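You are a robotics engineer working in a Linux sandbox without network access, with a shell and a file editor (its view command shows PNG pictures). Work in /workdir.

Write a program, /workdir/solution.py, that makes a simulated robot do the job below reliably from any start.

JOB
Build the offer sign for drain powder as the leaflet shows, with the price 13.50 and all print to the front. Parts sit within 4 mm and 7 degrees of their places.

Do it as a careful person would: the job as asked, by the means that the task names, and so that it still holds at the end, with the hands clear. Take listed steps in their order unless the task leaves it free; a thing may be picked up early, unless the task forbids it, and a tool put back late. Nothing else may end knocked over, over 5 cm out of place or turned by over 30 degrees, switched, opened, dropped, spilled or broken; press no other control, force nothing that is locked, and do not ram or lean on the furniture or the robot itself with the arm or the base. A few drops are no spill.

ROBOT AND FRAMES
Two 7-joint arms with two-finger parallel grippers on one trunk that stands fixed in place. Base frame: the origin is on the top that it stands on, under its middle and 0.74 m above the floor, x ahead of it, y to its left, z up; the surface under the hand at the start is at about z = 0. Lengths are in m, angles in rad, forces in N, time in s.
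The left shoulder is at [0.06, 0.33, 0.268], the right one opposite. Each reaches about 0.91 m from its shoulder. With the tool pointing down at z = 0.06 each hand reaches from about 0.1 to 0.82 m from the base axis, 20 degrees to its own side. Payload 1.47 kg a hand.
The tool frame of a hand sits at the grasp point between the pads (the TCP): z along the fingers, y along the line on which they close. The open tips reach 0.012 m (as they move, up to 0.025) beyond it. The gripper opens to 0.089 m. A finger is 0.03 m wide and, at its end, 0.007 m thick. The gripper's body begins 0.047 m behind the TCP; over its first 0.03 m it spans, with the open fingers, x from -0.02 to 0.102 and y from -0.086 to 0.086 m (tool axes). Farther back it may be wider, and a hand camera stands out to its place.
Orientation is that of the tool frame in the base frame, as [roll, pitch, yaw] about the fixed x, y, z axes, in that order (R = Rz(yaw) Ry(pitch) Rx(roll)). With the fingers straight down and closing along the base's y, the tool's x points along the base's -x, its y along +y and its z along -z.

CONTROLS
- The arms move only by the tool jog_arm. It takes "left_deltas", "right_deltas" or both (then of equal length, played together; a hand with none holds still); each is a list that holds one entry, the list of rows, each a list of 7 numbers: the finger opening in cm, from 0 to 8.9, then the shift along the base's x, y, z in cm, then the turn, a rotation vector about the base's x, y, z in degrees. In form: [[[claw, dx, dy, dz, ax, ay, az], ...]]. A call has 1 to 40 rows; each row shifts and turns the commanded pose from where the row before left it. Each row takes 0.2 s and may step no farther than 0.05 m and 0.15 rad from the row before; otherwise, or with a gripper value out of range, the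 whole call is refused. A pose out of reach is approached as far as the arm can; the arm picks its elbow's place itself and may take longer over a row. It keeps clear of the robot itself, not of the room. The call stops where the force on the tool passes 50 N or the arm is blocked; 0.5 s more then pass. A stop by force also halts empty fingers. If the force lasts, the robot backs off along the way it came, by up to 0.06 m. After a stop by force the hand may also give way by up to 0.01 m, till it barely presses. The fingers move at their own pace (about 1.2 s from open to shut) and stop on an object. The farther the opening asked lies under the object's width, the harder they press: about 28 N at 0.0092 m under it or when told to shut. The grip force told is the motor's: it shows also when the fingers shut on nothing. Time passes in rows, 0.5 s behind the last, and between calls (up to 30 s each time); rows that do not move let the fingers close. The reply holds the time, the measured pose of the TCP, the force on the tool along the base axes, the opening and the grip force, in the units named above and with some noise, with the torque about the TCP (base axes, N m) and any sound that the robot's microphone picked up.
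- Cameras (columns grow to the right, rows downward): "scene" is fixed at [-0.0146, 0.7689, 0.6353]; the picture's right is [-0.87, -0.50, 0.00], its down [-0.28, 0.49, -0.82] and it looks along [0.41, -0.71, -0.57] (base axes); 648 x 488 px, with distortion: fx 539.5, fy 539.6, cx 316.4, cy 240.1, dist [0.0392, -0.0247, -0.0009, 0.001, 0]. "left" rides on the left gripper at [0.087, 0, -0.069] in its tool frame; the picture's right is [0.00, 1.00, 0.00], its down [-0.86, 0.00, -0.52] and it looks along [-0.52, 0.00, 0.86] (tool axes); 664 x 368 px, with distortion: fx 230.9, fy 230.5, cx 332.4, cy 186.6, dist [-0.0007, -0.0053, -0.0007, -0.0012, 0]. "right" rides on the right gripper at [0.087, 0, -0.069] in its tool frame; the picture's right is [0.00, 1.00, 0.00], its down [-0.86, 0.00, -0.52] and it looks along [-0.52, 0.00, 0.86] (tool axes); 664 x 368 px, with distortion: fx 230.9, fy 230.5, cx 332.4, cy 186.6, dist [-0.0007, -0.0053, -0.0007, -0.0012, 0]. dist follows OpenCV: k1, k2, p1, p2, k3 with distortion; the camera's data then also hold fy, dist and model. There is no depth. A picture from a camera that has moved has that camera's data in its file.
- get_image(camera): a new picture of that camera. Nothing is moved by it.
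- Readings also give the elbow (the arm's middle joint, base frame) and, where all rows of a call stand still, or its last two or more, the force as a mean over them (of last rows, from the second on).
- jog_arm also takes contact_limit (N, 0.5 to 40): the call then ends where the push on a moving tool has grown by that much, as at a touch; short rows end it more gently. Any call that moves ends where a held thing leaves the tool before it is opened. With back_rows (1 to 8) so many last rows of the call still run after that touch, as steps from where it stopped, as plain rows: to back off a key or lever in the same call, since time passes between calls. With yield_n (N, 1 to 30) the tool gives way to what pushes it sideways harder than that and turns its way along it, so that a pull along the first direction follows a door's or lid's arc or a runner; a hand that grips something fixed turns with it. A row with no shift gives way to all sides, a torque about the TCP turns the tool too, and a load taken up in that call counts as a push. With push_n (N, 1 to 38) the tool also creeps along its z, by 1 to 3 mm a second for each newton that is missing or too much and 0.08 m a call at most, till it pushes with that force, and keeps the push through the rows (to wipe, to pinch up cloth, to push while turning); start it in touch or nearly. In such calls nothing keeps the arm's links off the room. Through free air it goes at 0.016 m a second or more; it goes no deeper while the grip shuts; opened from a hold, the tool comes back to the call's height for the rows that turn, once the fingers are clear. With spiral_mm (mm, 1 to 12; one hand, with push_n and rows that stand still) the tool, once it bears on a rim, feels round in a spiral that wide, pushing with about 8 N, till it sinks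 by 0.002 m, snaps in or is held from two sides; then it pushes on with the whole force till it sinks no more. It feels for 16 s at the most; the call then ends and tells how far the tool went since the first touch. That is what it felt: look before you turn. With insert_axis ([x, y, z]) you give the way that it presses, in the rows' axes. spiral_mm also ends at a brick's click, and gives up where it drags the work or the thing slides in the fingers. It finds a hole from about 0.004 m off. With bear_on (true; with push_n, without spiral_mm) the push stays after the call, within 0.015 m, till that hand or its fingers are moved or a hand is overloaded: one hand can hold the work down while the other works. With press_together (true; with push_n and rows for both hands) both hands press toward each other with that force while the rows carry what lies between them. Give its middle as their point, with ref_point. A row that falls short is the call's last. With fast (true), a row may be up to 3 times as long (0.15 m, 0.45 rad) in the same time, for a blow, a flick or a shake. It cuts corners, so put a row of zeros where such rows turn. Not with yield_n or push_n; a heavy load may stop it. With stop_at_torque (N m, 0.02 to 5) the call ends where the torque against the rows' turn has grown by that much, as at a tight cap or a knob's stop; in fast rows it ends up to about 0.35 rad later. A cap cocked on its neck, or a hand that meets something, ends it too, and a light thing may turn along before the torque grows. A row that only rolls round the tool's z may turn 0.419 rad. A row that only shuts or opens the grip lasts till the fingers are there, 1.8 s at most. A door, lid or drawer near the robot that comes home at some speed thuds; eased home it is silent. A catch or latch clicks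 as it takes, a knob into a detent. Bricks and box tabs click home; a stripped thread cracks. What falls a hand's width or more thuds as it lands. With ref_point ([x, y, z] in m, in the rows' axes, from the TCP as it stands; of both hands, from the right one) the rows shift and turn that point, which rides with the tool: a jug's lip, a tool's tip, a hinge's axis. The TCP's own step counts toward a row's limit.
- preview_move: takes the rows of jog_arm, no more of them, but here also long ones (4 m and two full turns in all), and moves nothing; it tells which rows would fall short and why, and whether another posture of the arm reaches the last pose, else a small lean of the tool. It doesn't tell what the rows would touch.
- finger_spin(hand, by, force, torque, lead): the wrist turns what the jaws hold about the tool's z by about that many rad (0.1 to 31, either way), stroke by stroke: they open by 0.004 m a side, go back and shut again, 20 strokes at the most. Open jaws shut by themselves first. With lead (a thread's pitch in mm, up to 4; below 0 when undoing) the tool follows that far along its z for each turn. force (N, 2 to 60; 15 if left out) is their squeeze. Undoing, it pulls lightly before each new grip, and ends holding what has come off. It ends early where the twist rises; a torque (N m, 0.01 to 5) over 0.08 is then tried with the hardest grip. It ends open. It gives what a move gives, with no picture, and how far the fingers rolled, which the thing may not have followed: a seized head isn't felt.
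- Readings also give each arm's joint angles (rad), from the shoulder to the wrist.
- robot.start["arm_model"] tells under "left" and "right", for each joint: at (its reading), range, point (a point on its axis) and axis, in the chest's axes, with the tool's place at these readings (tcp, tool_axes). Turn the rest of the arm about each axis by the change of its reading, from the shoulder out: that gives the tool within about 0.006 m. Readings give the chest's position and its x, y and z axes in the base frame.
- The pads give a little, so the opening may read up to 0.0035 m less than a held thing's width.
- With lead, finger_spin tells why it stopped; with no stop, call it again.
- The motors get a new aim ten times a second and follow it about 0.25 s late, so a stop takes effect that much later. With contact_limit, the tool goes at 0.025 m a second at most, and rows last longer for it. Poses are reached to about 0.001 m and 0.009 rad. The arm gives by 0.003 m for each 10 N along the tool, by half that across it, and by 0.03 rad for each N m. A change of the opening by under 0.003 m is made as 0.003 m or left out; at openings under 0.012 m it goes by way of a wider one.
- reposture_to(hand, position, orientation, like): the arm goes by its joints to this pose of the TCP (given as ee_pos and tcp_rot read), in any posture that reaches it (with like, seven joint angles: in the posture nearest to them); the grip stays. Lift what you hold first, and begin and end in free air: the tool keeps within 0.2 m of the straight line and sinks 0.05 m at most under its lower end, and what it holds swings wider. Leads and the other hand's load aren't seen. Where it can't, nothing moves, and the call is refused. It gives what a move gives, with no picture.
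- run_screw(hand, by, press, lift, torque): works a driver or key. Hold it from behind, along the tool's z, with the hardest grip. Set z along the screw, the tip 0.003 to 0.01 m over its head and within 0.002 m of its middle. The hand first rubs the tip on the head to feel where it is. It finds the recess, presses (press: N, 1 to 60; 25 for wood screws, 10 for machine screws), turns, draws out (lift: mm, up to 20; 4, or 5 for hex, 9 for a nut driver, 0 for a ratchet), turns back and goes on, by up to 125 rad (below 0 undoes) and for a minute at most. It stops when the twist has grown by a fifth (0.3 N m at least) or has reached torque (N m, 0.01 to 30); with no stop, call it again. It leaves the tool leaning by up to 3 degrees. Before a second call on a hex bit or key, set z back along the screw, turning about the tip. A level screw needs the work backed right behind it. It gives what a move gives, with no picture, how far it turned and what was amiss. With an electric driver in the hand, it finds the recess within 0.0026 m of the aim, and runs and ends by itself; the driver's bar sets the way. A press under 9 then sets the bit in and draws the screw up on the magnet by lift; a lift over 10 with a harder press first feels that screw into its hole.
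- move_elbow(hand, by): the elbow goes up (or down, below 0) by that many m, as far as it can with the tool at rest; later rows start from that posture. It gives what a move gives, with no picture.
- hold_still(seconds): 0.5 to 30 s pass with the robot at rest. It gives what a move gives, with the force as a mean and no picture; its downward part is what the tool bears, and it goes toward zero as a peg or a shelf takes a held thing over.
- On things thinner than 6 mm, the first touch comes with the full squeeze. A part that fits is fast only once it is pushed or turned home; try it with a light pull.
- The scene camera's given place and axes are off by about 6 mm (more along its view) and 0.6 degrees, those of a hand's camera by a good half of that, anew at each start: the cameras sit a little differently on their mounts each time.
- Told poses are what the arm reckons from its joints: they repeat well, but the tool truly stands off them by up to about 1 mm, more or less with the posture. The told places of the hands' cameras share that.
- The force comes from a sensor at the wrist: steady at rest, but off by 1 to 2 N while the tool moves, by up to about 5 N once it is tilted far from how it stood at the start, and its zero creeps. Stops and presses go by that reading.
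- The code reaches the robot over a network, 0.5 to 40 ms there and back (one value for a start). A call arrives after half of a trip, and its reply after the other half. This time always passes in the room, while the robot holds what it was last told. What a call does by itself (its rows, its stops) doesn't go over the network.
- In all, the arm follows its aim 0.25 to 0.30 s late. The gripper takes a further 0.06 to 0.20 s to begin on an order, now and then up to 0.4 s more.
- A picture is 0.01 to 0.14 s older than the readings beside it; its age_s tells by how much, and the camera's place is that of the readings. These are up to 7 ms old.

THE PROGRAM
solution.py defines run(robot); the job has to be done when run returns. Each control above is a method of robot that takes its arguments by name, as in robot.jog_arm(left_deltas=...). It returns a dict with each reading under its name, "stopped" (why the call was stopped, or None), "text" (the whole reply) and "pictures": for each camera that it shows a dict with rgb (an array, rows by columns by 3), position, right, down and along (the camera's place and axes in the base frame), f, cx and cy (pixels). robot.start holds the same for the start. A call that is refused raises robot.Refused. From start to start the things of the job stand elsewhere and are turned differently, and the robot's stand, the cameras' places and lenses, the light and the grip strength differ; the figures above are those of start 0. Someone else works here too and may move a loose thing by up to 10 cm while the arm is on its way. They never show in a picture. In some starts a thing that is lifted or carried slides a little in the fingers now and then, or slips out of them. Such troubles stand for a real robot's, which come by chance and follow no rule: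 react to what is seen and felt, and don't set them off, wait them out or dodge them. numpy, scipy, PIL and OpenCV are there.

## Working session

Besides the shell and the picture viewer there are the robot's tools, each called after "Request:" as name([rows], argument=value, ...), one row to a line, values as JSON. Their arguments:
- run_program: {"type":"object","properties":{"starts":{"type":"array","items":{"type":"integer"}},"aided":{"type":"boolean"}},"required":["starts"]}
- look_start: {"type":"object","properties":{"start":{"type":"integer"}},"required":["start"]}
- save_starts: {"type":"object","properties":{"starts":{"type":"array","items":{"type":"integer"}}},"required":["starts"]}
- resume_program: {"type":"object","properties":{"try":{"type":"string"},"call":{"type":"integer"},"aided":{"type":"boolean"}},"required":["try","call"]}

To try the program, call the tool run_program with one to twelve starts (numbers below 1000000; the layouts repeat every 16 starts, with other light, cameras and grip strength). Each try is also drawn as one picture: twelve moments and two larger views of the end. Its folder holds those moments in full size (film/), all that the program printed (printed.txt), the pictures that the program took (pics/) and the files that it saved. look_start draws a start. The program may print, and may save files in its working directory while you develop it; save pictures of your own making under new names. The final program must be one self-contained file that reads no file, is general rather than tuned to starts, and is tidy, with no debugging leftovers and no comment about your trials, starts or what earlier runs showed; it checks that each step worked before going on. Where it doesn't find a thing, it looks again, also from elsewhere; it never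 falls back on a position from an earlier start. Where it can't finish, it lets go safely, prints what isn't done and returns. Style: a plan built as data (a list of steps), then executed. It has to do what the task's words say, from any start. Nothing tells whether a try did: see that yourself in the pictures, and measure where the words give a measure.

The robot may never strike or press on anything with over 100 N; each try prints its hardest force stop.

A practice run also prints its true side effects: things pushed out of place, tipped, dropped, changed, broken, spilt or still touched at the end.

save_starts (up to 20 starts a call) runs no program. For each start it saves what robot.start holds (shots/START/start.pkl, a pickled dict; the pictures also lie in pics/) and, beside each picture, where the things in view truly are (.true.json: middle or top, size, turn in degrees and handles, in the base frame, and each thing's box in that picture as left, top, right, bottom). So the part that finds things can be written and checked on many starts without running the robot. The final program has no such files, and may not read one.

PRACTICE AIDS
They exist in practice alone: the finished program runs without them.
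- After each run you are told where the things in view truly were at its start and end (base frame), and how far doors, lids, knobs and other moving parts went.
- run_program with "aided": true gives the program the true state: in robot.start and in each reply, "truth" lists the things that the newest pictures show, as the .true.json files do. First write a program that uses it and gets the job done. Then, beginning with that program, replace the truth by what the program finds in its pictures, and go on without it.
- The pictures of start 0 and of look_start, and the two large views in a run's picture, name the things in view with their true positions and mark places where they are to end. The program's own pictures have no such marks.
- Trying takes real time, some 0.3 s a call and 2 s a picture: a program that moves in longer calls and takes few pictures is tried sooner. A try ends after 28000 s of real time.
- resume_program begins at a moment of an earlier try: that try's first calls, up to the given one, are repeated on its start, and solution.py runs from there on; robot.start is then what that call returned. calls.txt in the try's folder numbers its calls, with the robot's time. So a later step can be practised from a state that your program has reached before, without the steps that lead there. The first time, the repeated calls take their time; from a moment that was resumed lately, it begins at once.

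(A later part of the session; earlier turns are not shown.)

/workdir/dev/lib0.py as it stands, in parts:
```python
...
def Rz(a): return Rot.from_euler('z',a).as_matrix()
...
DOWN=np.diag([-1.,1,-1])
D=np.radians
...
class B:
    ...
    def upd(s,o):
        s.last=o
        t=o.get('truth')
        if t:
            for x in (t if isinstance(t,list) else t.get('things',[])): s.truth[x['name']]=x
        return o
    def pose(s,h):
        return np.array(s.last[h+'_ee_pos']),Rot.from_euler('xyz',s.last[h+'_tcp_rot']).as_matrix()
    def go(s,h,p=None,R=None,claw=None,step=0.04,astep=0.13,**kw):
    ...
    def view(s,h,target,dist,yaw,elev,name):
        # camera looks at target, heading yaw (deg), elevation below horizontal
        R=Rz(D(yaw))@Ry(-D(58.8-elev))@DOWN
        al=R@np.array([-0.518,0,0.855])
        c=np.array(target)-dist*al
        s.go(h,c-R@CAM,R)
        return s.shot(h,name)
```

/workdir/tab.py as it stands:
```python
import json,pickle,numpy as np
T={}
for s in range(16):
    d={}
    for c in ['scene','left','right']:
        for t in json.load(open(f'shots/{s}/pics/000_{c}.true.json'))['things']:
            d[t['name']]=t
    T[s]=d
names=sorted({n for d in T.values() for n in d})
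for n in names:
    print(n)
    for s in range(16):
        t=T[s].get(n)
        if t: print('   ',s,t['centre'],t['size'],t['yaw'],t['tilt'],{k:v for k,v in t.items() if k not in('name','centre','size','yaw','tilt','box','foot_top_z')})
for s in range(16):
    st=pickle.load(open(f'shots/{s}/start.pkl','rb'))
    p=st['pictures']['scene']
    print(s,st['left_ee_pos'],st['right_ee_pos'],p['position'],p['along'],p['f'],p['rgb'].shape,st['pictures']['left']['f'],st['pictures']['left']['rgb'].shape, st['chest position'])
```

Request:
run_program(starts=[4], aided=true)

```text
start 4: the program crashed; ended at 3 s after 3 calls; force stops 0; side effects: none; picture: runs/003_start4/film.png
truly, at the start (base frame, m): sign post middle [0.198, 0.133, 0.066], turned -128.0 degrees; sign head middle [0.135, -0.16, 0.02], turned 100.0 degrees; figure one tile middle [0.438, 0.345, 0.038], turned -94.0 degrees; figure three tile middle [0.441, 0.399, 0.038], turned -94.0 degrees; figure five tile middle [0.373, 0.431, 0.038], turned -94.0 degrees; figure zero tile middle [0.362, 0.27, 0.038], turned -94.0 degrees; offer card middle [0.431, -0.22, 0.067], turned -104.0 degrees; drain powder card middle [0.385, -0.116, 0.036], turned -104.0 degrees; figure eight tile middle [0.37, 0.377, 0.038], turned -94.0 degrees; figure two tile middle [0.366, 0.323, 0.038], turned -94.0 degrees; leaflet middle [0.634, 0.123, 0.133], turned -93.0 degrees; figure holder middle [0.403, 0.348, 0.009], turned -94.0 degrees; figure seven tile middle [0.434, 0.291, 0.038], turned -94.0 degrees; sign base middle [0.32, 0.1, 0.021], turned -90.0 degrees; card holder middle [0.404, -0.182, 0.011], turned -104.0 degrees; floor cleaner card middle [0.356, -0.232, 0.036], turned -104.0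 degrees
truly, at the end (base frame, m): sign post middle [0.198, 0.133, 0.066], turned -128.0 degrees; sign head middle [0.135, -0.16, 0.02], turned 100.0 degrees; figure one tile middle [0.438, 0.345, 0.038], turned -94.0 degrees; figure three tile middle [0.441, 0.399, 0.038], turned -94.0 degrees; figure five tile middle [0.373, 0.431, 0.038], turned -94.0 degrees; figure zero tile middle [0.362, 0.27, 0.038], turned -94.0 degrees; offer card middle [0.431, -0.22, 0.067], turned -104.0 degrees; drain powder card middle [0.385, -0.116, 0.036], turned -104.0 degrees; sign base middle [0.32, 0.1, 0.021], turned -90.0 degrees; figure eight tile middle [0.37, 0.377, 0.038], turned -94.0 degrees; post holder middle [0.198, 0.133, 0.015], turned -128.0 degrees; figure two tile middle [0.366, 0.323, 0.038], turned -94.0 degrees; figure holder middle [0.403, 0.348, 0.009], turned -94.0 degrees; figure seven tile middle [0.434, 0.291, 0.038], turned -94.0 degrees; leaflet middle [0.634, 0.123, 0.133], turned -93.0 degrees
<class 'list'> ['Refused', 'start']
left go [0.3  0.5  0.35] err mm [ 0.2 -0.8  0.2] deg [ 0.03 -0.17 -0.03] F [0.0, -0.1, -0.1] w 0.0888 0.0 None q [-1.065, -0.665, 0.302, 2.241, 0.187, 1.543, 2.313] []
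right go [0.3  0.1  0.35] err mm [-0.9 -0.2 -0.3] deg [-0.09 -0.11 -0.09] F [-0.6, -0.5, -0.6] w 0.0888 0.0 None q [0.689, 0.052, 0.387, 1.634, -0.023, 1.459, -2.059] []
t: 2.7
left_ee_pos: [0.3001, 0.4995, 0.35]
left_tcp_rot: [-3.14, -0.002, 3.142]
left_wrist_force: [0.1, 0.1, -0.1]
left_wrist_torque: [-0.02, 0.02, 0.0]
left_gripper_width: 0.0888
left_grasp_force: 0.0
left_joint angles: [-1.065, -0.661, 0.304, 2.238, 0.185, 1.545, 2.313]
left_elbow: [0.006, 0.199, 0.5299]
right_ee_pos: [0.2991, 0.0998, 0.3497]
right_tcp_rot: [-3.14, 0.002, 3.14]
right_wrist_force: [-0.6, -0.5, -0.6]
right_wrist_torque: [0.09, -0.08, 0.0]
right_gripper_width: 0.0888
right_grasp_force: 0.0
right_joint angles: [0.689, 0.052, 0.387, 1.634, -0.023, 1.459, -2.059]
right_elbow: [0.0972, -0.274, 0.5582]
right joints allow a turn about the tool's z of: [5.061, -0.873]
chest position: [0.0001, -0.0, 0.2679]
chest axes: [[1.0, 0.0, 0.0], [0.0, 1.0, 0.0], [0.0, 0.0, 1.0]]
Traceback (most recent call last):
  File "solution.py", line 56, in run
    b.view('right',[0.63,0.12,0.14],0.27,0,40,'leaf')
    ~~~~~~^^^^^^^^^^^^^^^^^^^^^^^^^^^^^^^^^^^^^^^^^^^
  File "solution.py", line 47, in view
    s.go(h,c-R@CAM,R)
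    ~~~~^^^^^^^^^^^^^
  File "solution.py", line 23, in go
    p0,R0=s.pose(h)
          ~~~~~~^^^
  File "solution.py", line 21, in pose
    return np.array(s.last[h+'_ee_pos']),Rot.from_euler('xyz',s.last[h+'_tcp_rot']).as_matrix()
                    ~~~~~~^^^^^^^^^^^^^
KeyError: 'right_ee_pos'
```

```bash
cd /workdir; sed -i 's/        s.last=o$/        s.last={**s.last,**o}/' dev/lib0.py solution.py; ls runs/003_start4; cat runs/003_start4/calls.txt
```

```text
calls.txt
film
film.png
pics
printed.txt
sc.pkl
sc.png
solution.py
1 1.2 s jog_arm
2 2.7 s jog_arm
3 2.8 s get_image
```

Request:
run_program(starts=[4], aided=true)

```text
start 4: the program ran to its end; ended at 27 s after 29 calls; force stops 0; side effects: none; picture: runs/004_start4/film.png
truly, at the start (base frame, m): sign post middle [0.198, 0.133, 0.066], turned -128.0 degrees; sign head middle [0.135, -0.16, 0.02], turned 100.0 degrees; figure one tile middle [0.438, 0.345, 0.038], turned -94.0 degrees; figure three tile middle [0.441, 0.399, 0.038], turned -94.0 degrees; figure five tile middle [0.373, 0.431, 0.038], turned -94.0 degrees; figure zero tile middle [0.362, 0.27, 0.038], turned -94.0 degrees; offer card middle [0.431, -0.22, 0.067], turned -104.0 degrees; drain powder card middle [0.385, -0.116, 0.036], turned -104.0 degrees; figure eight tile middle [0.37, 0.377, 0.038], turned -94.0 degrees; figure two tile middle [0.366, 0.323, 0.038], turned -94.0 degrees; leaflet middle [0.634, 0.123, 0.133], turned -93.0 degrees; figure holder middle [0.403, 0.348, 0.009], turned -94.0 degrees; figure seven tile middle [0.434, 0.291, 0.038], turned -94.0 degrees; sign base middle [0.32, 0.1, 0.021], turned -90.0 degrees; card holder middle [0.404, -0.182, 0.011], turned -104.0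 degrees; floor cleaner card middle [0.356, -0.232, 0.036], turned -104.0 degrees
truly, at the end (base frame, m): sign post middle [0.198, 0.133, 0.066], turned -128.0 degrees; sign head middle [0.135, -0.16, 0.02], turned 100.0 degrees; figure one tile middle [0.438, 0.345, 0.038], turned -94.0 degrees; figure three tile middle [0.441, 0.399, 0.038], turned -94.0 degrees; figure five tile middle [0.373, 0.431, 0.038], turned -94.0 degrees; figure zero tile middle [0.362, 0.27, 0.038], turned -94.0 degrees; offer card middle [0.431, -0.22, 0.067], turned -104.0 degrees; drain powder card middle [0.385, -0.116, 0.036], turned -104.0 degrees; post holder middle [0.198, 0.133, 0.015], turned -128.0 degrees; floor cleaner card middle [0.356, -0.232, 0.036], turned -104.0 degrees; sign base middle [0.32, 0.1, 0.021], turned -90.0 degrees; card holder middle [0.404, -0.182, 0.011], turned -104.0 degrees; figure two tile middle [0.366, 0.323, 0.038], turned -94.0 degrees; figure seven tile middle [0.434, 0.291, 0.038], turned -94.0 degrees; figure eight tile middle [0.37, 0.377, 0.038], turned -94.0 degrees; figure holder middle [0.403, 0.348, 0.009], turned -94.0 degrees
, -0.4] w 0.0888 0.2 None q [0.634, 0.447, 0.274, 1.4, -0.405, 1.122, -2.133] []
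taken
right go [0.6191 0.22   0.2648] err mm [-30.  -32.6   3.1] deg [0.19 0.12 0.27] F [-0.8, -0.3, -0.3] w 0.0888 0.0 None q [0.81, 1.066, 0.22, 0.377, -0.443, 1.496, -2.264] []
right go [0.6191 0.02   0.2648] err mm [-0.4 -0.7  0.1] deg [-0.36 -0.11 -0.33] F [-0.1, -0.1, 0.1] w 0.0888 0.1 None q [0.269, 0.473, 0.459, 1.435, -0.473, 1.056, -2.29] []
right go [0.5391 0.02   0.1648] err mm [0.2 0.3 0.6] deg [ 0.09 -0.11  0.18] F [0.2, -0.4, -0.4] w 0.0888 0.0 None q [0.267, 0.346, 0.457, 1.899, -0.543, 0.737, -2.091] []
right go [0.5391 0.22   0.1648] err mm [-0.5  0.  -0.6] deg [0.03 0.18 0.1 ] F [-0.6, -0.3, -0.7] w 0.0888 0.1 None q [0.709, 0.899, 0.417, 1.009, -0.648, 1.152, -1.963] []
right go [0.35 0.1  0.25] err mm [ 0.6 -0.2 -0.2] deg [-0.09 -0.29 -0.32] F [0.1, -0.7, -0.8] w 0.0888 0.1 None q [0.354, 0.187, 0.677, 1.796, -0.131, 1.201, -2.066] []
right go [0.3414 0.1    0.1211] err mm [-0.4  1.3  0.7] deg [-0.09  0.4   0.06] F [-0.3, 0.4, 0.0] w 0.0888 0.1 None q [0.321, 0.536, 0.656, 1.758, -0.016, 1.175, -2.19] []
right go [0.3255 0.1    0.0877] err mm [ 1.4 -1.1 -0.1] deg [ 0.21 -0.23  0.03] F [0.3, -0.5, -0.5] w 0.0888 0.1 None q [0.447, 0.37, 0.59, 2.07, -0.264, 0.784, -1.946] []
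right go [ 0.3  -0.1   0.25] err mm [-0.7  0.3  0.3] deg [ 0.32 -0.17  0.09] F [0.1, 0.2, -0.2] w 0.0888 0.0 None q [0.29, -0.539, 0.403, 2.436, 0.218, 1.211, -2.58] []
right go [ 0.348  -0.18    0.1916] err mm [-0.  -0.6 -0.1] deg [-0.38  0.48  0.07] F [-0.3, -0.2, 0.1] w 0.0888 0.0 None q [0.215, -0.518, 0.269, 2.628, 0.12, 0.97, -2.756] []
right go [ 0.25 -0.15  0.25] err mm [-0.5  0.6 -0.5] deg [-0.32 -0.57  0.02] F [0.1, 0.2, -0.7] w 0.0888 0.0 None q [0.34, -0.82, 0.332, 2.609, 0.239, 1.323, -2.627] []
right go [ 0.171  -0.16    0.1172] err mm [ 0.3  0.4 -1. ] deg [0.02 0.59 0.02] F [-0.1, -0.6, -0.5] w 0.0888 0.1 None q [0.384, -0.435, 0.279, 2.787, 0.429, 1.251, -2.765] []
right go [ 0.3  -0.15  0.25] err mm [ 0.8 -0.6  1.6] deg [ 0.43 -0.17 -0.21] F [-0.2, -0.3, -0.7] w 0.0888 0.0 None q [0.281, -0.648, 0.291, 2.519, 0.188, 1.248, -2.681] []
left go [0.3652 0.35   0.1571] err mm [-0.5 -0.6  0.2] deg [0.03 0.02 0.09] F [-0.1, -0.1, 0.1] w 0.0888 0.1 None q [-0.841, -0.726, 0.764, 2.735, 0.599, 0.993, 2.602] []
left go [0.1786 0.1442 0.1994] err mm [-0.9 -0.1  0.7] deg [ 0.02 -0.16 -0.01] F [-0.4, -0.2, 0.1] w 0.0888 0.1 None q [-0.051, -1.19, 0.763, 2.705, 0.665, 1.62, 2.862] []
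```

```bash
cd /workdir; cat > dev/mont.py <<'E'
import sys,cv2,numpy as np
# usage: mont.py out cols scale [rot] files...
out,cols,sc=sys.argv[1],int(sys.argv[2]),float(sys.argv[3])
fs=sys.argv[4:]; rot=False
if fs[0]=='rot': rot=True; fs=fs[1:]
ims=[]
for f in fs:
    im=cv2.imread(f)
    if rot and im.shape[0]==368: im=im[::-1,::-1]
    im=cv2.resize(im,None,fx=sc,fy=sc,interpolation=cv2.INTER_CUBIC if sc>=1 else cv2.INTER_AREA)
    im=(255*(im/255.)**0.75).astype(np.uint8).copy()
    cv2.putText(im,f.split('/')[-1][:-4],(4,16),0,0.55,(0,255,255),1)
    ims.append(im)
H=max(i.shape[0] for i in ims);W=max(i.shape[1] for i in ims)
rows=-(-len(ims)//cols)
o=np.zeros((rows*H,cols*W,3),np.uint8)
for k,i in enumerate(ims): o[k//cols*H:k//cols*H+i.shape[0],k%cols*W:k%cols*W+i.shape[1]]=i
cv2.imwrite(out,o)
E
cd runs/004_start4; python3 ../../dev/mont.py /workdir/a.png 2 1.5 rot leaf1.png leaf2.png leaf4.png leaf3.png;  python3 ../../dev/mont.py /workdir/b.png 2 1.5 rot base1.png base2.png cards.png head.png tiles.png post.png
```

```text
(no output)
```

View /workdir/a.png

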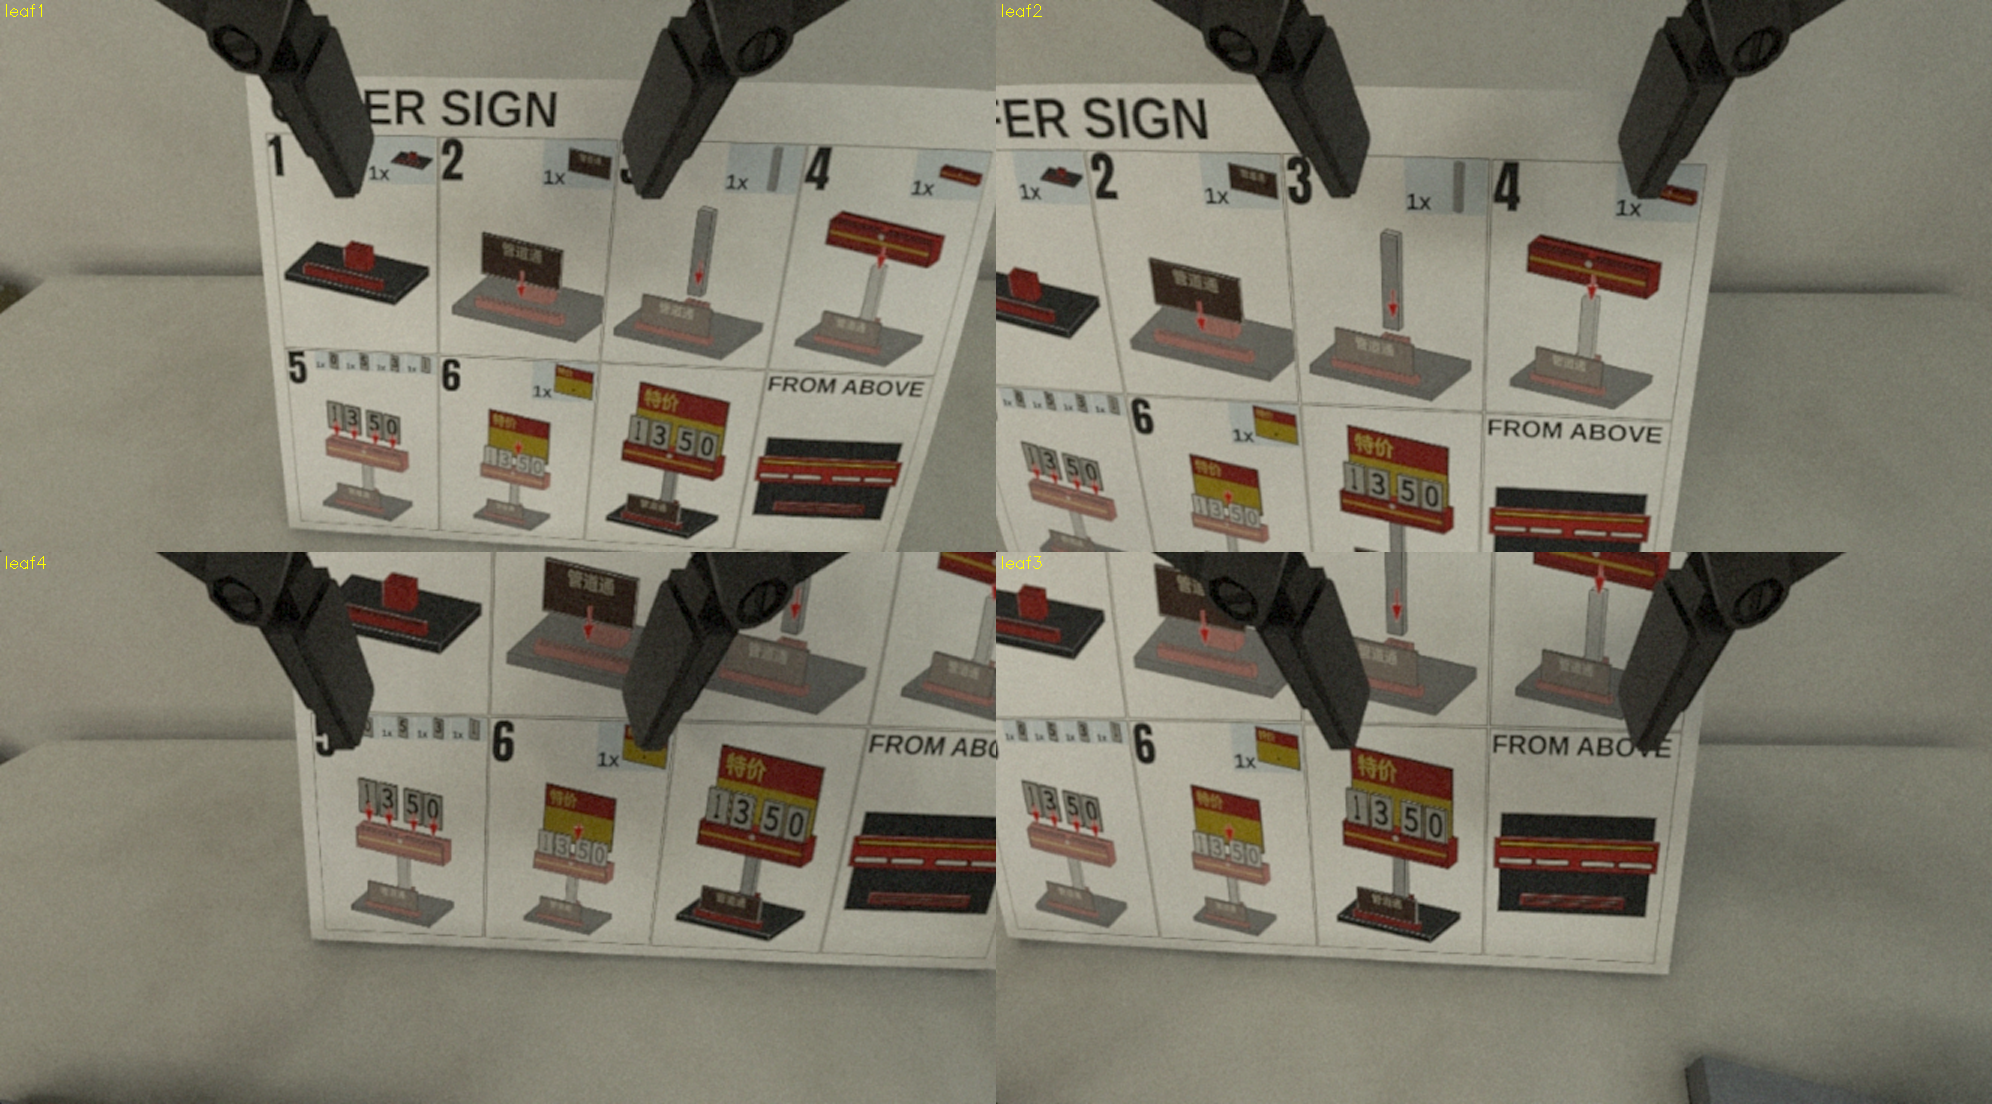

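View /workdir/b.png

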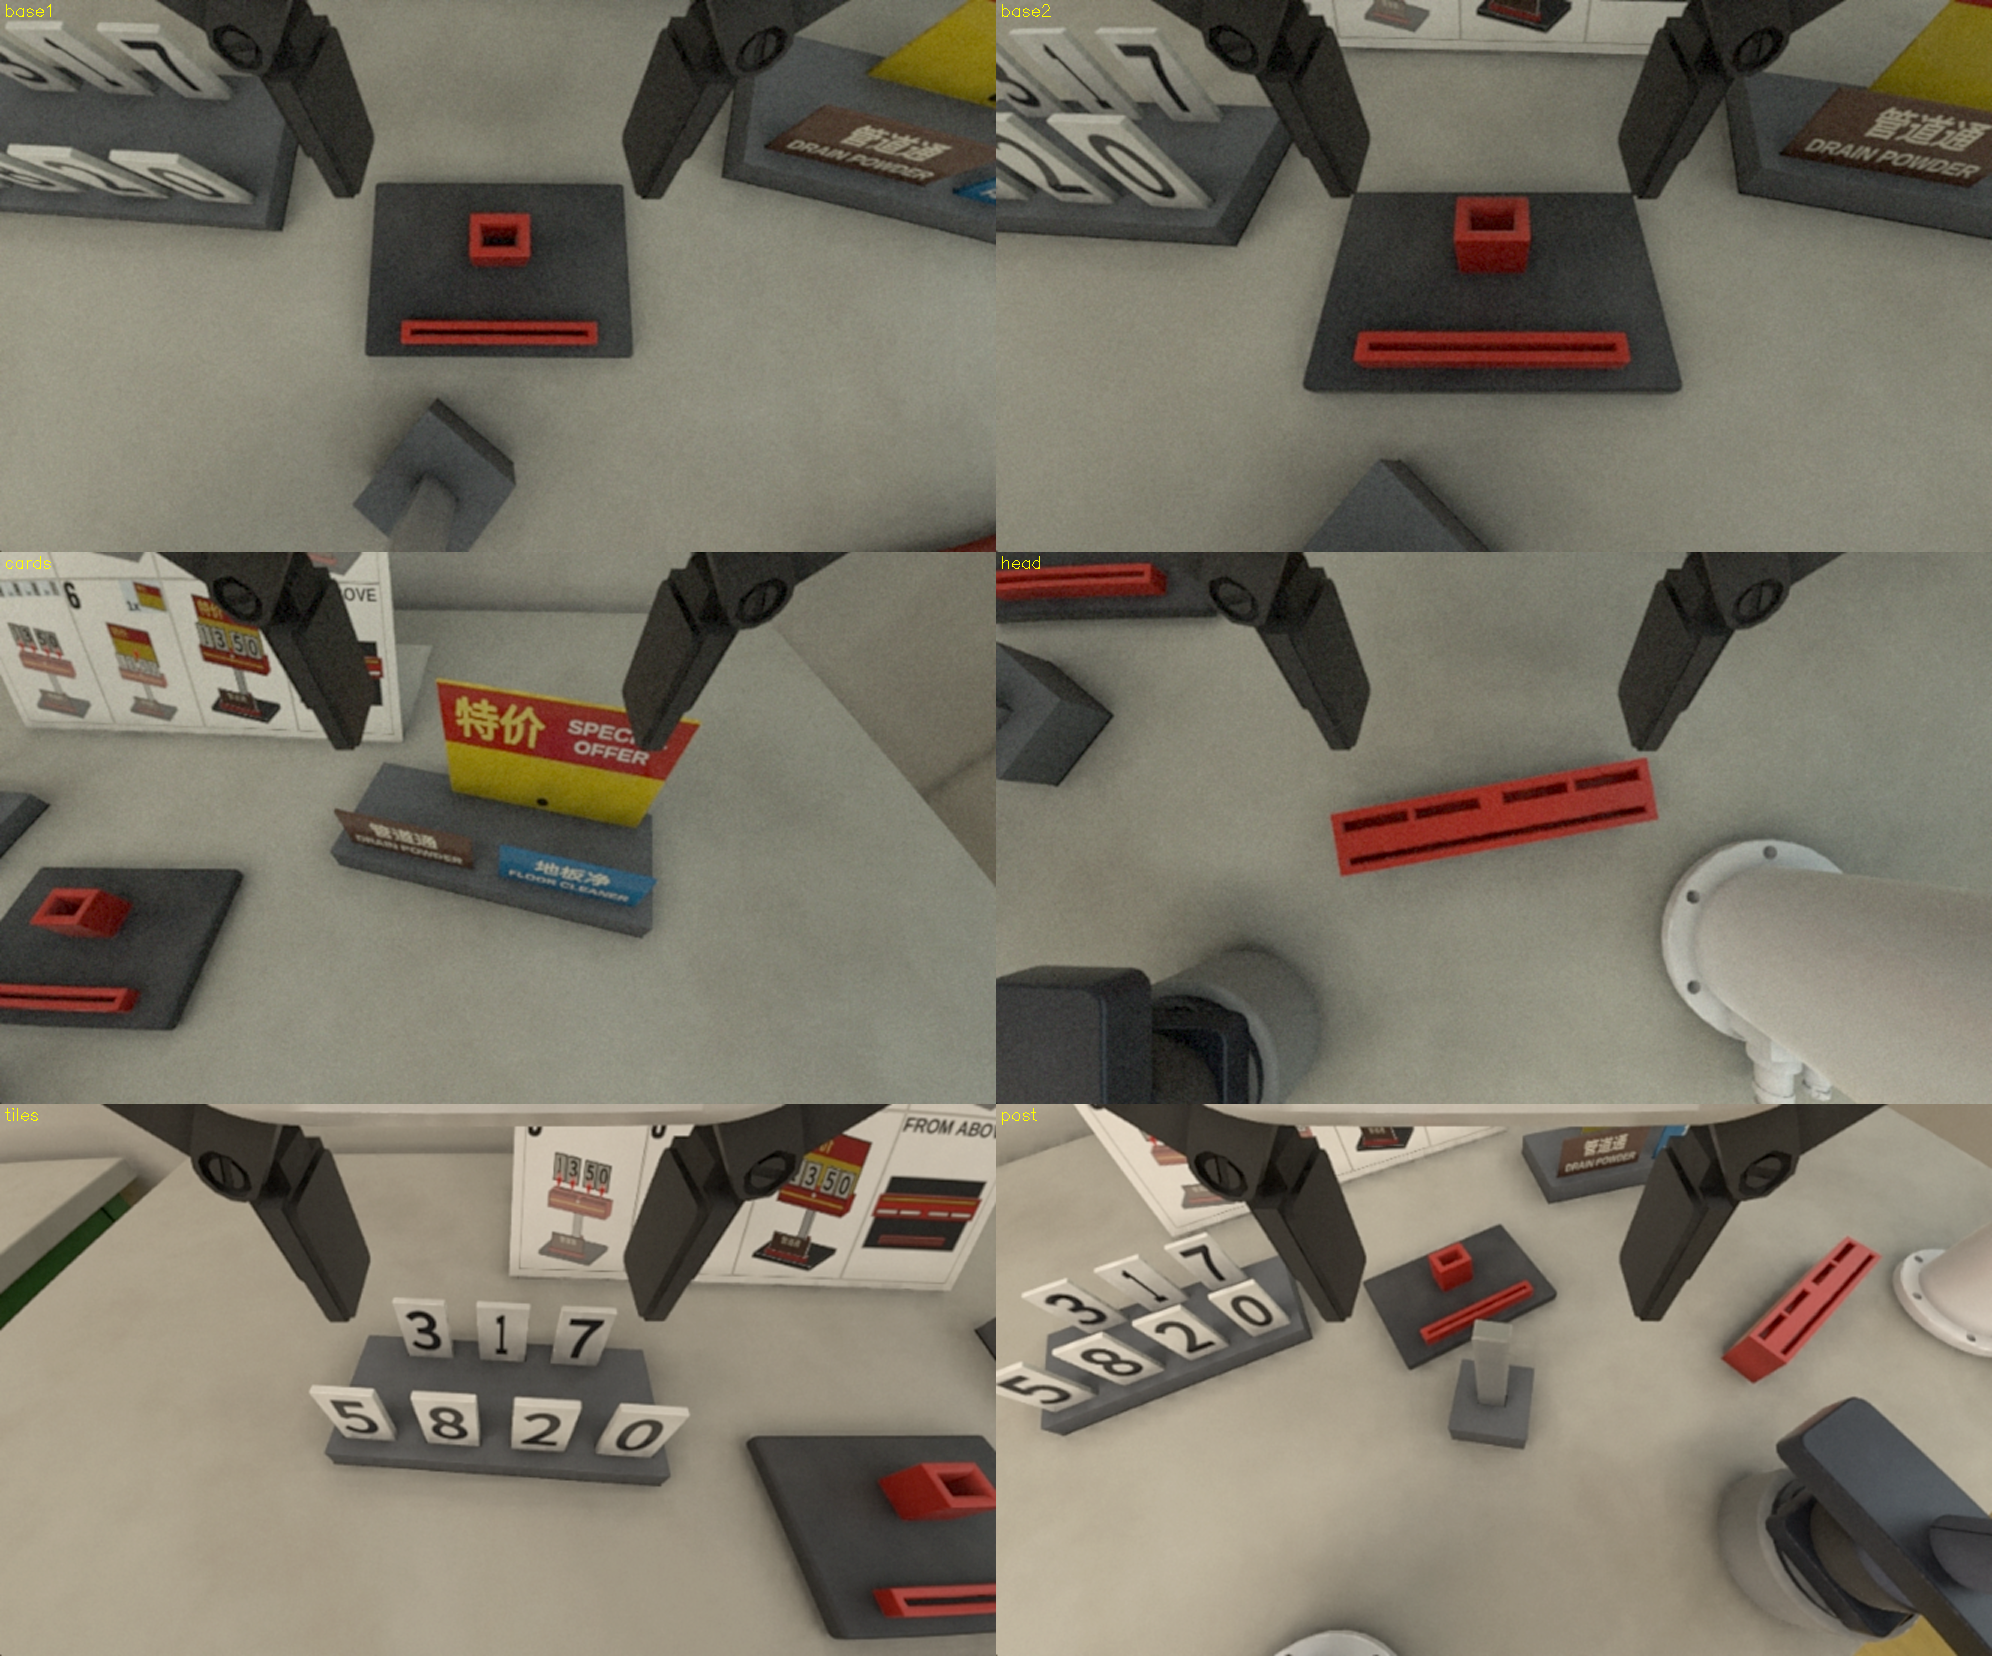

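```bash
cd /workdir
cat dev/lib0.py > solution.py; cat >> solution.py <<'E'
def run(robot):
    b=B(robot)
    b.go('left',[0.3,0.5,0.35],DOWN)
    b.go('right',[0.3,0.1,0.25],DOWN)
    k=0
    for yaw,el,d in [(0,85,0.16),(0,60,0.14),(0,40,0.16),(-45,60,0.15),(-90,85,0.16),(-90,60,0.14),(-90,60,0.22),(-135,60,0.15),(-180,60,0.15),(-180,80,0.16),(-250,60,0.16)]:
        if k: 
            p,R=b.pose('right'); b.go('right',[0.32,0.1,0.2],Rz(D((yaw+ly)/2))@DOWN)
        ly=yaw
        b.view('right',[0.32,0.1,0.03],d,yaw,el,'base%02d'%k);k+=1
    b.go('right',[0.32,0.1,0.25],Rz(D(-130))@DOWN)
    b.go('right',[0.32,-0.1,0.25],Rz(D(-30))@DOWN)
    c=np.array(b.truth['sign head']['centre']); print(c)
    k=0
    for yaw,el,d in [(0,85,0.15),(0,60,0.15),(-45,60,0.15),(-90,85,0.15),(-90,60,0.16),(-135,60,0.16),(-180,60,0.15),(-180,40,0.16),(-180,80,0.15)]:
        b.view('right',c+[0,0,0.02],d,yaw,el,'head%02d'%k);k+=1
    b.go('right',[0.32,-0.15,0.28],Rz(D(-90))@DOWN)
    c=np.array(b.truth['card holder']['centre']); print(c)
    k=0
    for yaw,el,d in [(0,85,0.28),(0,55,0.27),(-45,60,0.27),(-90,60,0.28),(-135,60,0.28),(-180,60,0.28)]:
        b.view('right',c+[0,0,0.02],d,yaw,el,'card%02d'%k);k+=1
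    b.go('right',[0.32,-0.35,0.33],Rz(D(-90))@DOWN)
    c=np.array(b.truth['figure holder']['centre']); print(c)
    k=0
    for yaw,el,d in [(0,85,0.2),(0,55,0.2),(0,40,0.22),(-45,60,0.2),(-90,60,0.2),(-135,60,0.2),(-180,60,0.2)]:
        b.view('left',c+[0,0,0.03],d,yaw,el,'tile%02d'%k);k+=1
    b.go('left',[0.3,0.25,0.28],Rz(D(-90))@DOWN)
    c=np.array(b.truth['sign post']['centre']); print(c)
    k=0
    for yaw,el,d in [(-30,60,0.2),(-90,60,0.2),(-90,85,0.21),(-135,50,0.2),(-180,60,0.2)]:
        b.view('left',c+[0,0,0.02],d,yaw,el,'post%02d'%k);k+=1
    b.go('left',[0.32,0.1,0.25],Rz(D(-90))@DOWN)
    k=0
    for yaw,el,d in [(-20,60,0.15),(-90,85,0.16),(-90,60,0.14),(-90,60,0.22),(-180,60,0.15),(-270,60,0.16)]:
        b.view('left',[0.32,0.1,0.03],d,yaw,el,'lbase%02d'%k);k+=1
    print(b.r.preview_move(left_deltas=[[[8.9,0,0,10,0,0,0],[8.9,50,0,0,0,0,0]]]))
E
```

```text
(no output)
```

Request:
run_program(starts=[12], aided=true)

```text
start 12: the program ran to its end; ended at 123 s after 107 calls; force stops 0; side effects: none; picture: runs/005_start12/film.png
truly, at the start (base frame, m): sign post middle [0.18, 0.173, 0.066], turned -99.0 degrees; sign head middle [0.175, -0.185, 0.02], turned 166.0 degrees; figure one tile middle [0.422, 0.398, 0.038], turned -72.0 degrees; figure three tile middle [0.405, 0.45, 0.038], turned -72.0 degrees; figure five tile middle [0.33, 0.453, 0.038], turned -72.0 degrees; figure zero tile middle [0.381, 0.299, 0.038], turned -72.0 degrees; offer card middle [0.486, -0.21, 0.067], turned -86.0 degrees; drain powder card middle [0.41, -0.124, 0.036], turned -86.0 degrees; figure eight tile middle [0.347, 0.402, 0.038], turned -72.0 degrees; figure seven tile middle [0.439, 0.347, 0.038], turned -72.0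 degrees; figure two tile middle [0.364, 0.351, 0.038], turned -72.0 degrees; figure holder middle [0.389, 0.387, 0.009], turned -72.0 degrees; sign base middle [0.32, 0.1, 0.021], turned -90.0 degrees; leaflet middle [0.658, 0.032, 0.133], turned -87.0 degrees; post holder middle [0.18, 0.173, 0.015], turned -99.0 degrees; card holder middle [0.449, -0.182, 0.011], turned -86.0 degrees
truly, at the end (base frame, m): sign post middle [0.18, 0.173, 0.066], turned -99.0 degrees; sign head middle [0.175, -0.185, 0.02], turned 166.0 degrees; figure one tile middle [0.422, 0.398, 0.038], turned -72.0 degrees; figure zero tile middle [0.381, 0.299, 0.038], turned -72.0 degrees; offer card middle [0.486, -0.21, 0.067], turned -86.0 degrees; drain powder card middle [0.41, -0.124, 0.036], turned -86.0 degrees; sign base middle [0.32, 0.1, 0.021], turned -90.0 degrees; post holder middle [0.18, 0.173, 0.015], turned -99.0 degrees; figure two tile middle [0.364, 0.351, 0.038], turned -72.0 degrees; figure seven tile middle [0.439, 0.347, 0.038], turned -72.0 degrees; figure eight tile middle [0.347, 0.402, 0.038], turned -72.0 degrees; figure holder middle [0.389, 0.387, 0.009], turned -72.0 degrees; card holder middle [0.449, -0.182, 0.011], turned -86.0 degrees; floor cleaner card middle [0.418, -0.244, 0.036], turned -86.0 degrees; leaflet middle [0.658, 0.032, 0.133], turned -87.0 degrees
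rom here)', 'left hand would fall short': 'row 2 (row 2: the arm is stretched; short by 0.095 m and 0.0 rad; no clear posture reaches the last pose from here)', 'truth': [{'name': 'sign post', 'centre': [0.18, 0.173, 0.066], 'size': [0.02, 0.012, 0.12], 'yaw': -99.0, 'tilt': 0, 'foot_top_z': [0.006, 0.126]}, {'name': 'sign head', 'centre': [0.175, -0.185, 0.02], 'size': [0.172, 0.034, 0.04], 'yaw': 166.0, 'tilt': 0, 'foot_top_z': [0.0, 0.04]}, {'name': 'figure one tile', 'centre': [0.422, 0.398, 0.038], 'size': [0.034, 0.005, 0.066], 'yaw': -72.0, 'tilt': 0, 'foot_top_z': [0.005, 0.071]}, {'name': 'figure three tile', 'centre': [0.405, 0.45, 0.038], 'size': [0.034, 0.005, 0.066], 'yaw': -72.0, 'tilt': 0, 'foot_top_z': [0.005, 0.071]}, {'name': 'figure five tile', 'centre': [0.33, 0.453, 0.038], 'size': [0.034, 0.005, 0.066], 'yaw': -72.0, 'tilt': 0, 'foot_top_z': [0.005, 0.071]}, {'name': 'figure zero tile', 'centre': [0.381, 0.299, 0.038], 'size': [0.034, 0.005, 0.066], 'yaw': -72.0, 'tilt': 0, 'foot_top_z': [0.005, 0.071]}, {'name': 'offer card', 'centre': [0.486, -0.21, 0.067], 'size': [0.16, 0.003, 0.125], 'yaw': -86.0, 'tilt': 0, 'foot_top_z': [0.004, 0.129]}, {'name': 'drain powder card', 'centre': [0.41, -0.124, 0.036], 'size': [0.1, 0.003, 0.052], 'yaw': -86.0, 'tilt': 0, 'foot_top_z': [0.01, 0.062]}, {'name': 'sign base', 'centre': [0.32, 0.1, 0.021], 'size': [0.16, 0.11, 0.042], 'yaw': -90.0, 'tilt': 0, 'foot_top_z': [0.0, 0.042]}, {'name': 'post holder', 'centre': [0.18, 0.173, 0.015], 'size': [0.06, 0.06, 0.03], 'yaw': -99.0, 'tilt': 0, 'foot_top_z': [0.0, 0.03]}, {'name': 'figure two tile', 'centre': [0.364, 0.351, 0.038], 'size': [0.034, 0.005, 0.066], 'yaw': -72.0, 'tilt': 0, 'foot_top_z': [0.005, 0.071]}, {'name': 'figure seven tile', 'centre': [0.439, 0.347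, 0.038], 'size': [0.034, 0.005, 0.066], 'yaw': -72.0, 'tilt': 0, 'foot_top_z': [0.005, 0.071]}, {'name': 'figure eight tile', 'centre': [0.347, 0.402, 0.038], 'size': [0.034, 0.005, 0.066], 'yaw': -72.0, 'tilt': 0, 'foot_top_z': [0.005, 0.071]}, {'name': 'figure holder', 'centre': [0.389, 0.387, 0.009], 'size': [0.215, 0.1, 0.018], 'yaw': -72.0, 'tilt': 0, 'foot_top_z': [0.0, 0.018]}, {'name': 'card holder', 'centre': [0.449, -0.182, 0.011], 'size': [0.245, 0.1, 0.022], 'yaw': -86.0, 'tilt': 0, 'foot_top_z': [0.0, 0.022]}, {'name': 'floor cleaner card', 'centre': [0.418, -0.244, 0.036], 'size': [0.1, 0.003, 0.052], 'yaw': -86.0, 'tilt': 0, 'foot_top_z': [0.01, 0.062]}], 'pictures': {}}
```

```bash
cd /workdir/runs/005_start12; cut -c1-420 printed.txt | tail -2; cut -c1-200 printed.txt | awk '{print}' | sed 's/F \[.*q/q/' | head -60 | cut -c1-150; python3 ../../dev/mont.py /workdir/a.png 3 1 rot base00.png base01.png base02.png base05.png head00.png head01.png head03.png head05.png head07.png card00.png card03.png card05.png tile00.png tile04.png tile06.png post01.png post02.png post03.png
```

```text
left go [0.32   0.1055 0.0977] err mm [-0.6 -0.6  0.6] deg [-0.12  0.21 -0.02] F [-0.4, 0.0, -0.2] w 0.0888 0.2 None q [0.283, -0.223, 0.44, 2.677, 0.187, 0.663, -1.005] []
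{'stopped': None, 'text': 'left hand would fall short: row 2 (row 2: the arm is stretched; short by 0.095 m and 0.0 rad; no clear posture reaches the last pose from here)', 'left hand would fall short': 'row 2 (row 2: the arm is stretched; short by 0.095 m and 0.0 rad; no clear posture reaches the last pose from here)', 'truth': [{'name': 'sign post', 'centre': [0.18, 0.173, 0.066], 'size': [0.02, 0.012, 0.12], 'yaw'
left go [0.3  0.5  0.35] err mm [-0.8 -0.5 -0.4] deg [ 0.03 -0.17  0.03] q [-0.675, -0.628, 0.038, 2.25, 0.024, 1.518, 2.496] []
right go [0.3  0.1  0.25] err mm [-0.6  0.   0.2] deg [ 0.03 -0.11 -0.09] q [0.885, 0.063, 0.183, 1.904, -0.014, 1.176, -2.068] []
right go [0.3536 0.1    0.089 ] err mm [ 0.3 -0.4 -0.2] deg [-0.08  0.21  0.25] q [0.688, 0.574, 0.175, 1.672, 0.26, 1.229, -2.423] []
right go [0.32 0.1  0.2 ] err mm [-0.8 -0.2 -0.1] deg [ 0.21 -0.11 -0.09] q [0.894, 0.131, 0.14, 1.967, -0.021, 1.04, -2.096] []
right go [0.3355 0.1    0.0804] err mm [0.7 0.7 0.7] deg [-0.21  0.12  0.04] q [0.86, 0.349, 0.141, 2.042, -0.044, 0.77, -2.117] []
right go [0.32 0.1  0.2 ] err mm [-0.5 -0.6 -0.8] deg [ 0.21 -0.11 -0.02] q [0.853, 0.133, 0.182, 1.969, -0.026, 1.038, -2.094] []
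right go [0.3021 0.1    0.0955] err mm [1.3 0.8 0.6] deg [ 0.09  0.12 -0.  ] q [0.988, 0.213, 0.154, 2.236, -0.574, 0.632, -1.548] []
right go [0.32 0.1  0.2 ] err mm [-0.6 -1.1  0.2] deg [ 0.08 -0.34  0.12] q [0.852, 0.129, 0.185, 1.97, -0.033, 1.04, -1.698] []
right go [0.3275 0.0925 0.089 ] err mm [ 0.3  1.2 -0. ] deg [-0.22  0.39 -0.06] q [0.925, 0.295, 0.077, 2.096, 0.002, 0.754, -1.356] []
right go [0.32 0.1  0.2 ] err mm [-0.4 -0.5 -0.1] deg [ 0.12  0.01 -0.03] q [0.963, 0.133, 0.065, 1.963, -0.007, 1.045, -0.93] []
right go [0.32   0.0664 0.089 ] err mm [ 0.4 -0.7 -0.7] deg [-0.02  0.08  0.05] q [0.838, 0.115, 0.148, 2.463, 0.927, 0.291, -1.449] []
right go [0.32 0.1  0.2 ] err mm [0.4 0.5 0.9] deg [-0.29 -0.38  0.18] q [0.963, 0.136, 0.07, 1.957, -0.021, 1.049, -0.532] []
right go [0.32   0.0845 0.0804] err mm [0.2 1.  0.1] deg [ 0.    0.32 -0.21] q [1.025, 0.271, -0.017, 2.164, 0.031, 0.691, -0.585] []
right go [0.32 0.1  0.2 ] err mm [-0.8 -0.9 -0.4] deg [ 0.17  0.03 -0.22] q [1.023, 0.129, 0.005, 1.969, 0.0, 1.04, -0.541] []
right go [0.32   0.1245 0.1496] err mm [-0.1  0.8 -0.3] deg [ 0.   -0.21  0.29] q [1.028, 0.25, 0.023, 1.969, 0.002, 0.904, -0.527] []
right go [0.32 0.1  0.2 ] err mm [ 0.9 -0.3  0.3] deg [-0.19 -0.02 -0.12] q [1.038, 0.136, -0.012, 1.957, -0.002, 1.051, -0.148] []
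right go [0.3125 0.0925 0.089 ] err mm [-1.6 -0.  -0.6] deg [ 0.23 -0.1  -0.08] q [1.134, 0.255, -0.101, 2.162, 0.033, 0.702, 0.229] []
right go [0.32 0.1  0.2 ] err mm [ 1.3 -0.9  0.5] deg [-0.    0.25  0.02] q [1.145, 0.136, -0.127, 1.96, 0.024, 1.049, 0.613] []
right go [0.3095 0.1    0.089 ] err mm [-0.4  0.8  0.8] deg [ 0.15 -0.4   0.  ] q [1.182, 0.276, -0.131, 2.128, 0.019, 0.724, 1.042] []
right go [0.32 0.1  0.2 ] err mm [ 0.  -0.2 -0.2] deg [0.03 0.29 0.06] q [1.145, 0.136, -0.126, 1.958, 0.024, 1.049, 1.005] []
right go [0.2916 0.1    0.0917] err mm [ 0.9 -0.2 -0.5] deg [-0.09 -0.17 -0.15] q [1.309, 0.208, -0.141, 2.269, -0.583, 0.599, 1.649] []
right go [0.32 0.1  0.2 ] err mm [-1.1  0.1 -0.3] deg [-0.1   0.21  0.34] q [1.154, 0.136, -0.131, 1.96, 0.024, 1.051, 1.616] []
right go [0.3181 0.1052 0.0977] err mm [ 0.1 -0.5  0. ] deg [-0.1  -0.07 -0.3 ] q [1.279, 0.307, -0.25, 2.058, 0.08, 0.801, 2.211] []
right go [0.32 0.1  0.25] err mm [-0.1  0.1  0.8] deg [0.1  0.03 0.31] q [1.07, 0.093, -0.044, 1.864, 0.005, 1.182, 0.145] []
right go [ 0.32 -0.1   0.25] err mm [-0.3  0.  -0.7] deg [ 0.18 -0.1  -0.11] q [1.094, -0.461, -0.321, 2.398, -0.152, 1.185, -1.754] []
[ 0.175 -0.185  0.02 ]
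right go [ 0.2095 -0.185   0.0891] err mm [ 0.7 -0.2  1. ] deg [-0.19 -0.24 -0.12] q [1.213, -0.436, -0.712, 2.81, -0.033, 1.056, -2.512] []
right go [ 0.1855 -0.185   0.099 ] err mm [-0.4  0.4 -0.4] deg [-0.09  0.06  0.04] q [1.054, -0.948, -0.298, 3.122, -0.272, 0.979, -2.105] []
right go [ 0.1825 -0.1925  0.099 ] err mm [-0.3 -0.  -0.3] deg [-0.06  0.07  0.28] q [0.906, -1.019, -0.126, 3.161, -0.103, 0.998, -1.466] []
right go [ 0.175  -0.2195  0.0891] err mm [ 5.4 15.9  6.8] deg [-13.4   -5.43  25.58] q [1.339, -2.023, -1.274, 3.164, -1.162, 1.826, -0.632] []
right go [ 0.175  -0.1905  0.1077] err mm [-0.2  0.4  0.1] deg [-0.28 -0.21 -0.22] q [1.721, -1.592, -0.99, 3.072, -0.997, 1.616, 0.094] []
right go [ 0.1711 -0.1889  0.1077] err mm [ 0.3  0.1 -0.9] deg [ 0.06 -0.11  0.32] q [1.625, -1.463, -0.897, 3.1, -0.909, 1.473, 0.805] []
right go [ 0.1645 -0.185   0.099 ] err mm [-0.6 -0.6  0.2] deg [ 0.09 -0.18 -0.4 ] q [1.534, -1.312, -0.784, 3.136, -0.806, 1.312, 1.545] []
right go [ 0.1929 -0.185   0.1055] err mm [ 0.5 -0.6  0.1] deg [0.3  0.51 0.01] q [1.662, -1.14, -1.145, 2.864, -0.707, 1.337, 1.304] []
right go [ 0.1449 -0.185   0.0919] err mm [8.  1.5 3. ] deg [-0.08  6.07 -0.2 ] q [2.267, -2.018, -1.059, 3.161, -1.29, 2.173, 2.173] []
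right go [ 0.32 -0.15  0.28] err mm [0.2 0.8 0. ] deg [ 0.17 -0.09  0.41] q [2.468, -1.618, -0.761, 2.258, -1.023, 2.199, 0.169] []
[ 0.449 -0.182  0.011]
right go [ 0.4722 -0.182   0.2095] err mm [ 0.   0.2 -0.2] deg [-0.02  0.04 -0.31] q [2.576, -1.695, -0.991, 1.599, -1.166, 2.347, -1.838] []
right go [ 0.3855 -0.182   0.189 ] err mm [-0.6 -0.6 -0.8] deg [ 0.03 -0.1   0.09] q [2.176, -1.702, -1.014, 2.414, -1.3, 2.026, -1.682] []
right go [ 0.414  -0.147   0.1939] err mm [1.2 0.7 0.8] deg [-0.35  0.35 -0.12] q [2.288, -1.553, -1.098, 2.206, -1.237, 1.93, -0.932] []
right go [ 0.449  -0.1275  0.2026] err mm [-0.1 -0.6 -0.6] deg [-0.28 -0.21 -0.11] q [2.332, -1.443, -1.155, 2.096, -1.241, 1.841, -0.209] []
right go [ 0.4875 -0.1435  0.2026] err mm [-0.3  0.4 -0.2] deg [-0.1  -0.27  0.2 ] q [2.304, -1.361, -1.215, 2.012, -1.237, 1.775, 0.459] []
right go [ 0.5035 -0.182   0.2026] err mm [-0.4 -0.8  0.2] deg [ 0.03 -0.23 -0.11] q [2.194, -1.288, -1.248, 2.012, -1.196, 1.719, 1.141] []
right go [ 0.32 -0.35  0.33] err mm [-0.1 -0.2  0.3] deg [ 0.   -0.02  0.01] q [1.866, -1.604, -0.564, 2.225, -0.831, 2.334, -0.332] []
[0.389 0.387 0.009]
left go [0.4191 0.387  0.1378] err mm [ 0.5  0.8 -0. ] deg [0.03 0.16 0.13] q [-0.258, 0.136, 0.138, 2.128, -0.072, 1.339, 3.058] []
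left go [0.3657 0.387  0.1397] err mm [-0.4 -0.2  0.5] deg [ 0.03 -0.21 -0.09] q [-0.262, -0.48, 0.073, 2.78, 0.07, 0.773, 2.896] []
left go [0.3251 0.387  0.1431] err mm [ 0.  -0.5  0.1] deg [ 0.09 -0.11 -0.18] q [-0.25, -0.934, -0.007, 3.11, 0.126, 0.651, 2.796] []
left go [0.3788 0.3972 0.1413] err mm [0.  0.1 0.1] deg [ 0.11  0.06 -0.07] q [-0.093, -0.36, -0.106, 2.662, -0.075, 0.852, 2.211] []
left go [0.389  0.4015 0.1413] err mm [ 0.5 -0.4 -0.6] deg [0.18 0.09 0.01] q [0.014, -0.332, -0.215, 2.639, -0.127, 0.829, 1.468] []
left go [0.3992 0.3972 0.1413] err mm [-0.   0.1  0.4] deg [-0.1   0.05 -0.02] q [0.133, -0.321, -0.323, 2.621, -0.154, 0.815, 0.712] []
left go [0.4035 0.387  0.1413] err mm [ 0.3 -0.6  0.2] deg [ 0.09 -0.    0.  ] q [0.297, -0.332, -0.463, 2.616, -0.199, 0.813, -0.009] []
left go [0.3  0.25 0.28] err mm [-0.3  0.2 -0.4] deg [ 0.11 -0.21  0.07] q [0.079, -0.822, 0.175, 2.548, 0.127, 1.405, 1.751] []
[0.18  0.173 0.066]
left go [0.1675 0.1802 0.1883] err mm [13.9  7.4 11.4] deg [-0.23 -0.19 -6.42] q [0.319, -1.194, 0.421, 2.871, 0.393, 1.459, 2.936] []
left go [0.18   0.1875 0.1883] err mm [ 0.4  0.7 -0.5] deg [ 0.06  0.21 -0.16] q [0.579, -1.126, 0.258, 2.918, 0.223, 1.36, 2.208] []
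left go [0.18   0.1437 0.1948] err mm [-0.3 -0.3  0.4] deg [ 0.1  -0.18 -0.08] q [0.471, -0.593, 0.641, 2.569, 0.082, 1.457, 2.503] []
left go [0.2026 0.1956 0.1843] err mm [ 0.4 -0.  -0.4] deg [-0.24  0.2  -0.19] q [0.684, -1.035, -0.096, 2.92, 0.077, 1.279, 1.395] []
left go [0.1945 0.173  0.1883] err mm [0.4 0.2 0.4] deg [-0.03 -0.   -0.  ] q [0.942, -1.021, -0.056, 2.902, -0.07, 1.248, 0.934] []
left go [0.32 0.1  0.25] err mm [ 0.3  0.4 -0.9] deg [0.17 0.21 0.3 ] q [0.487, -0.438, 0.206, 2.393, 0.094, 1.185, 2.213] []
```

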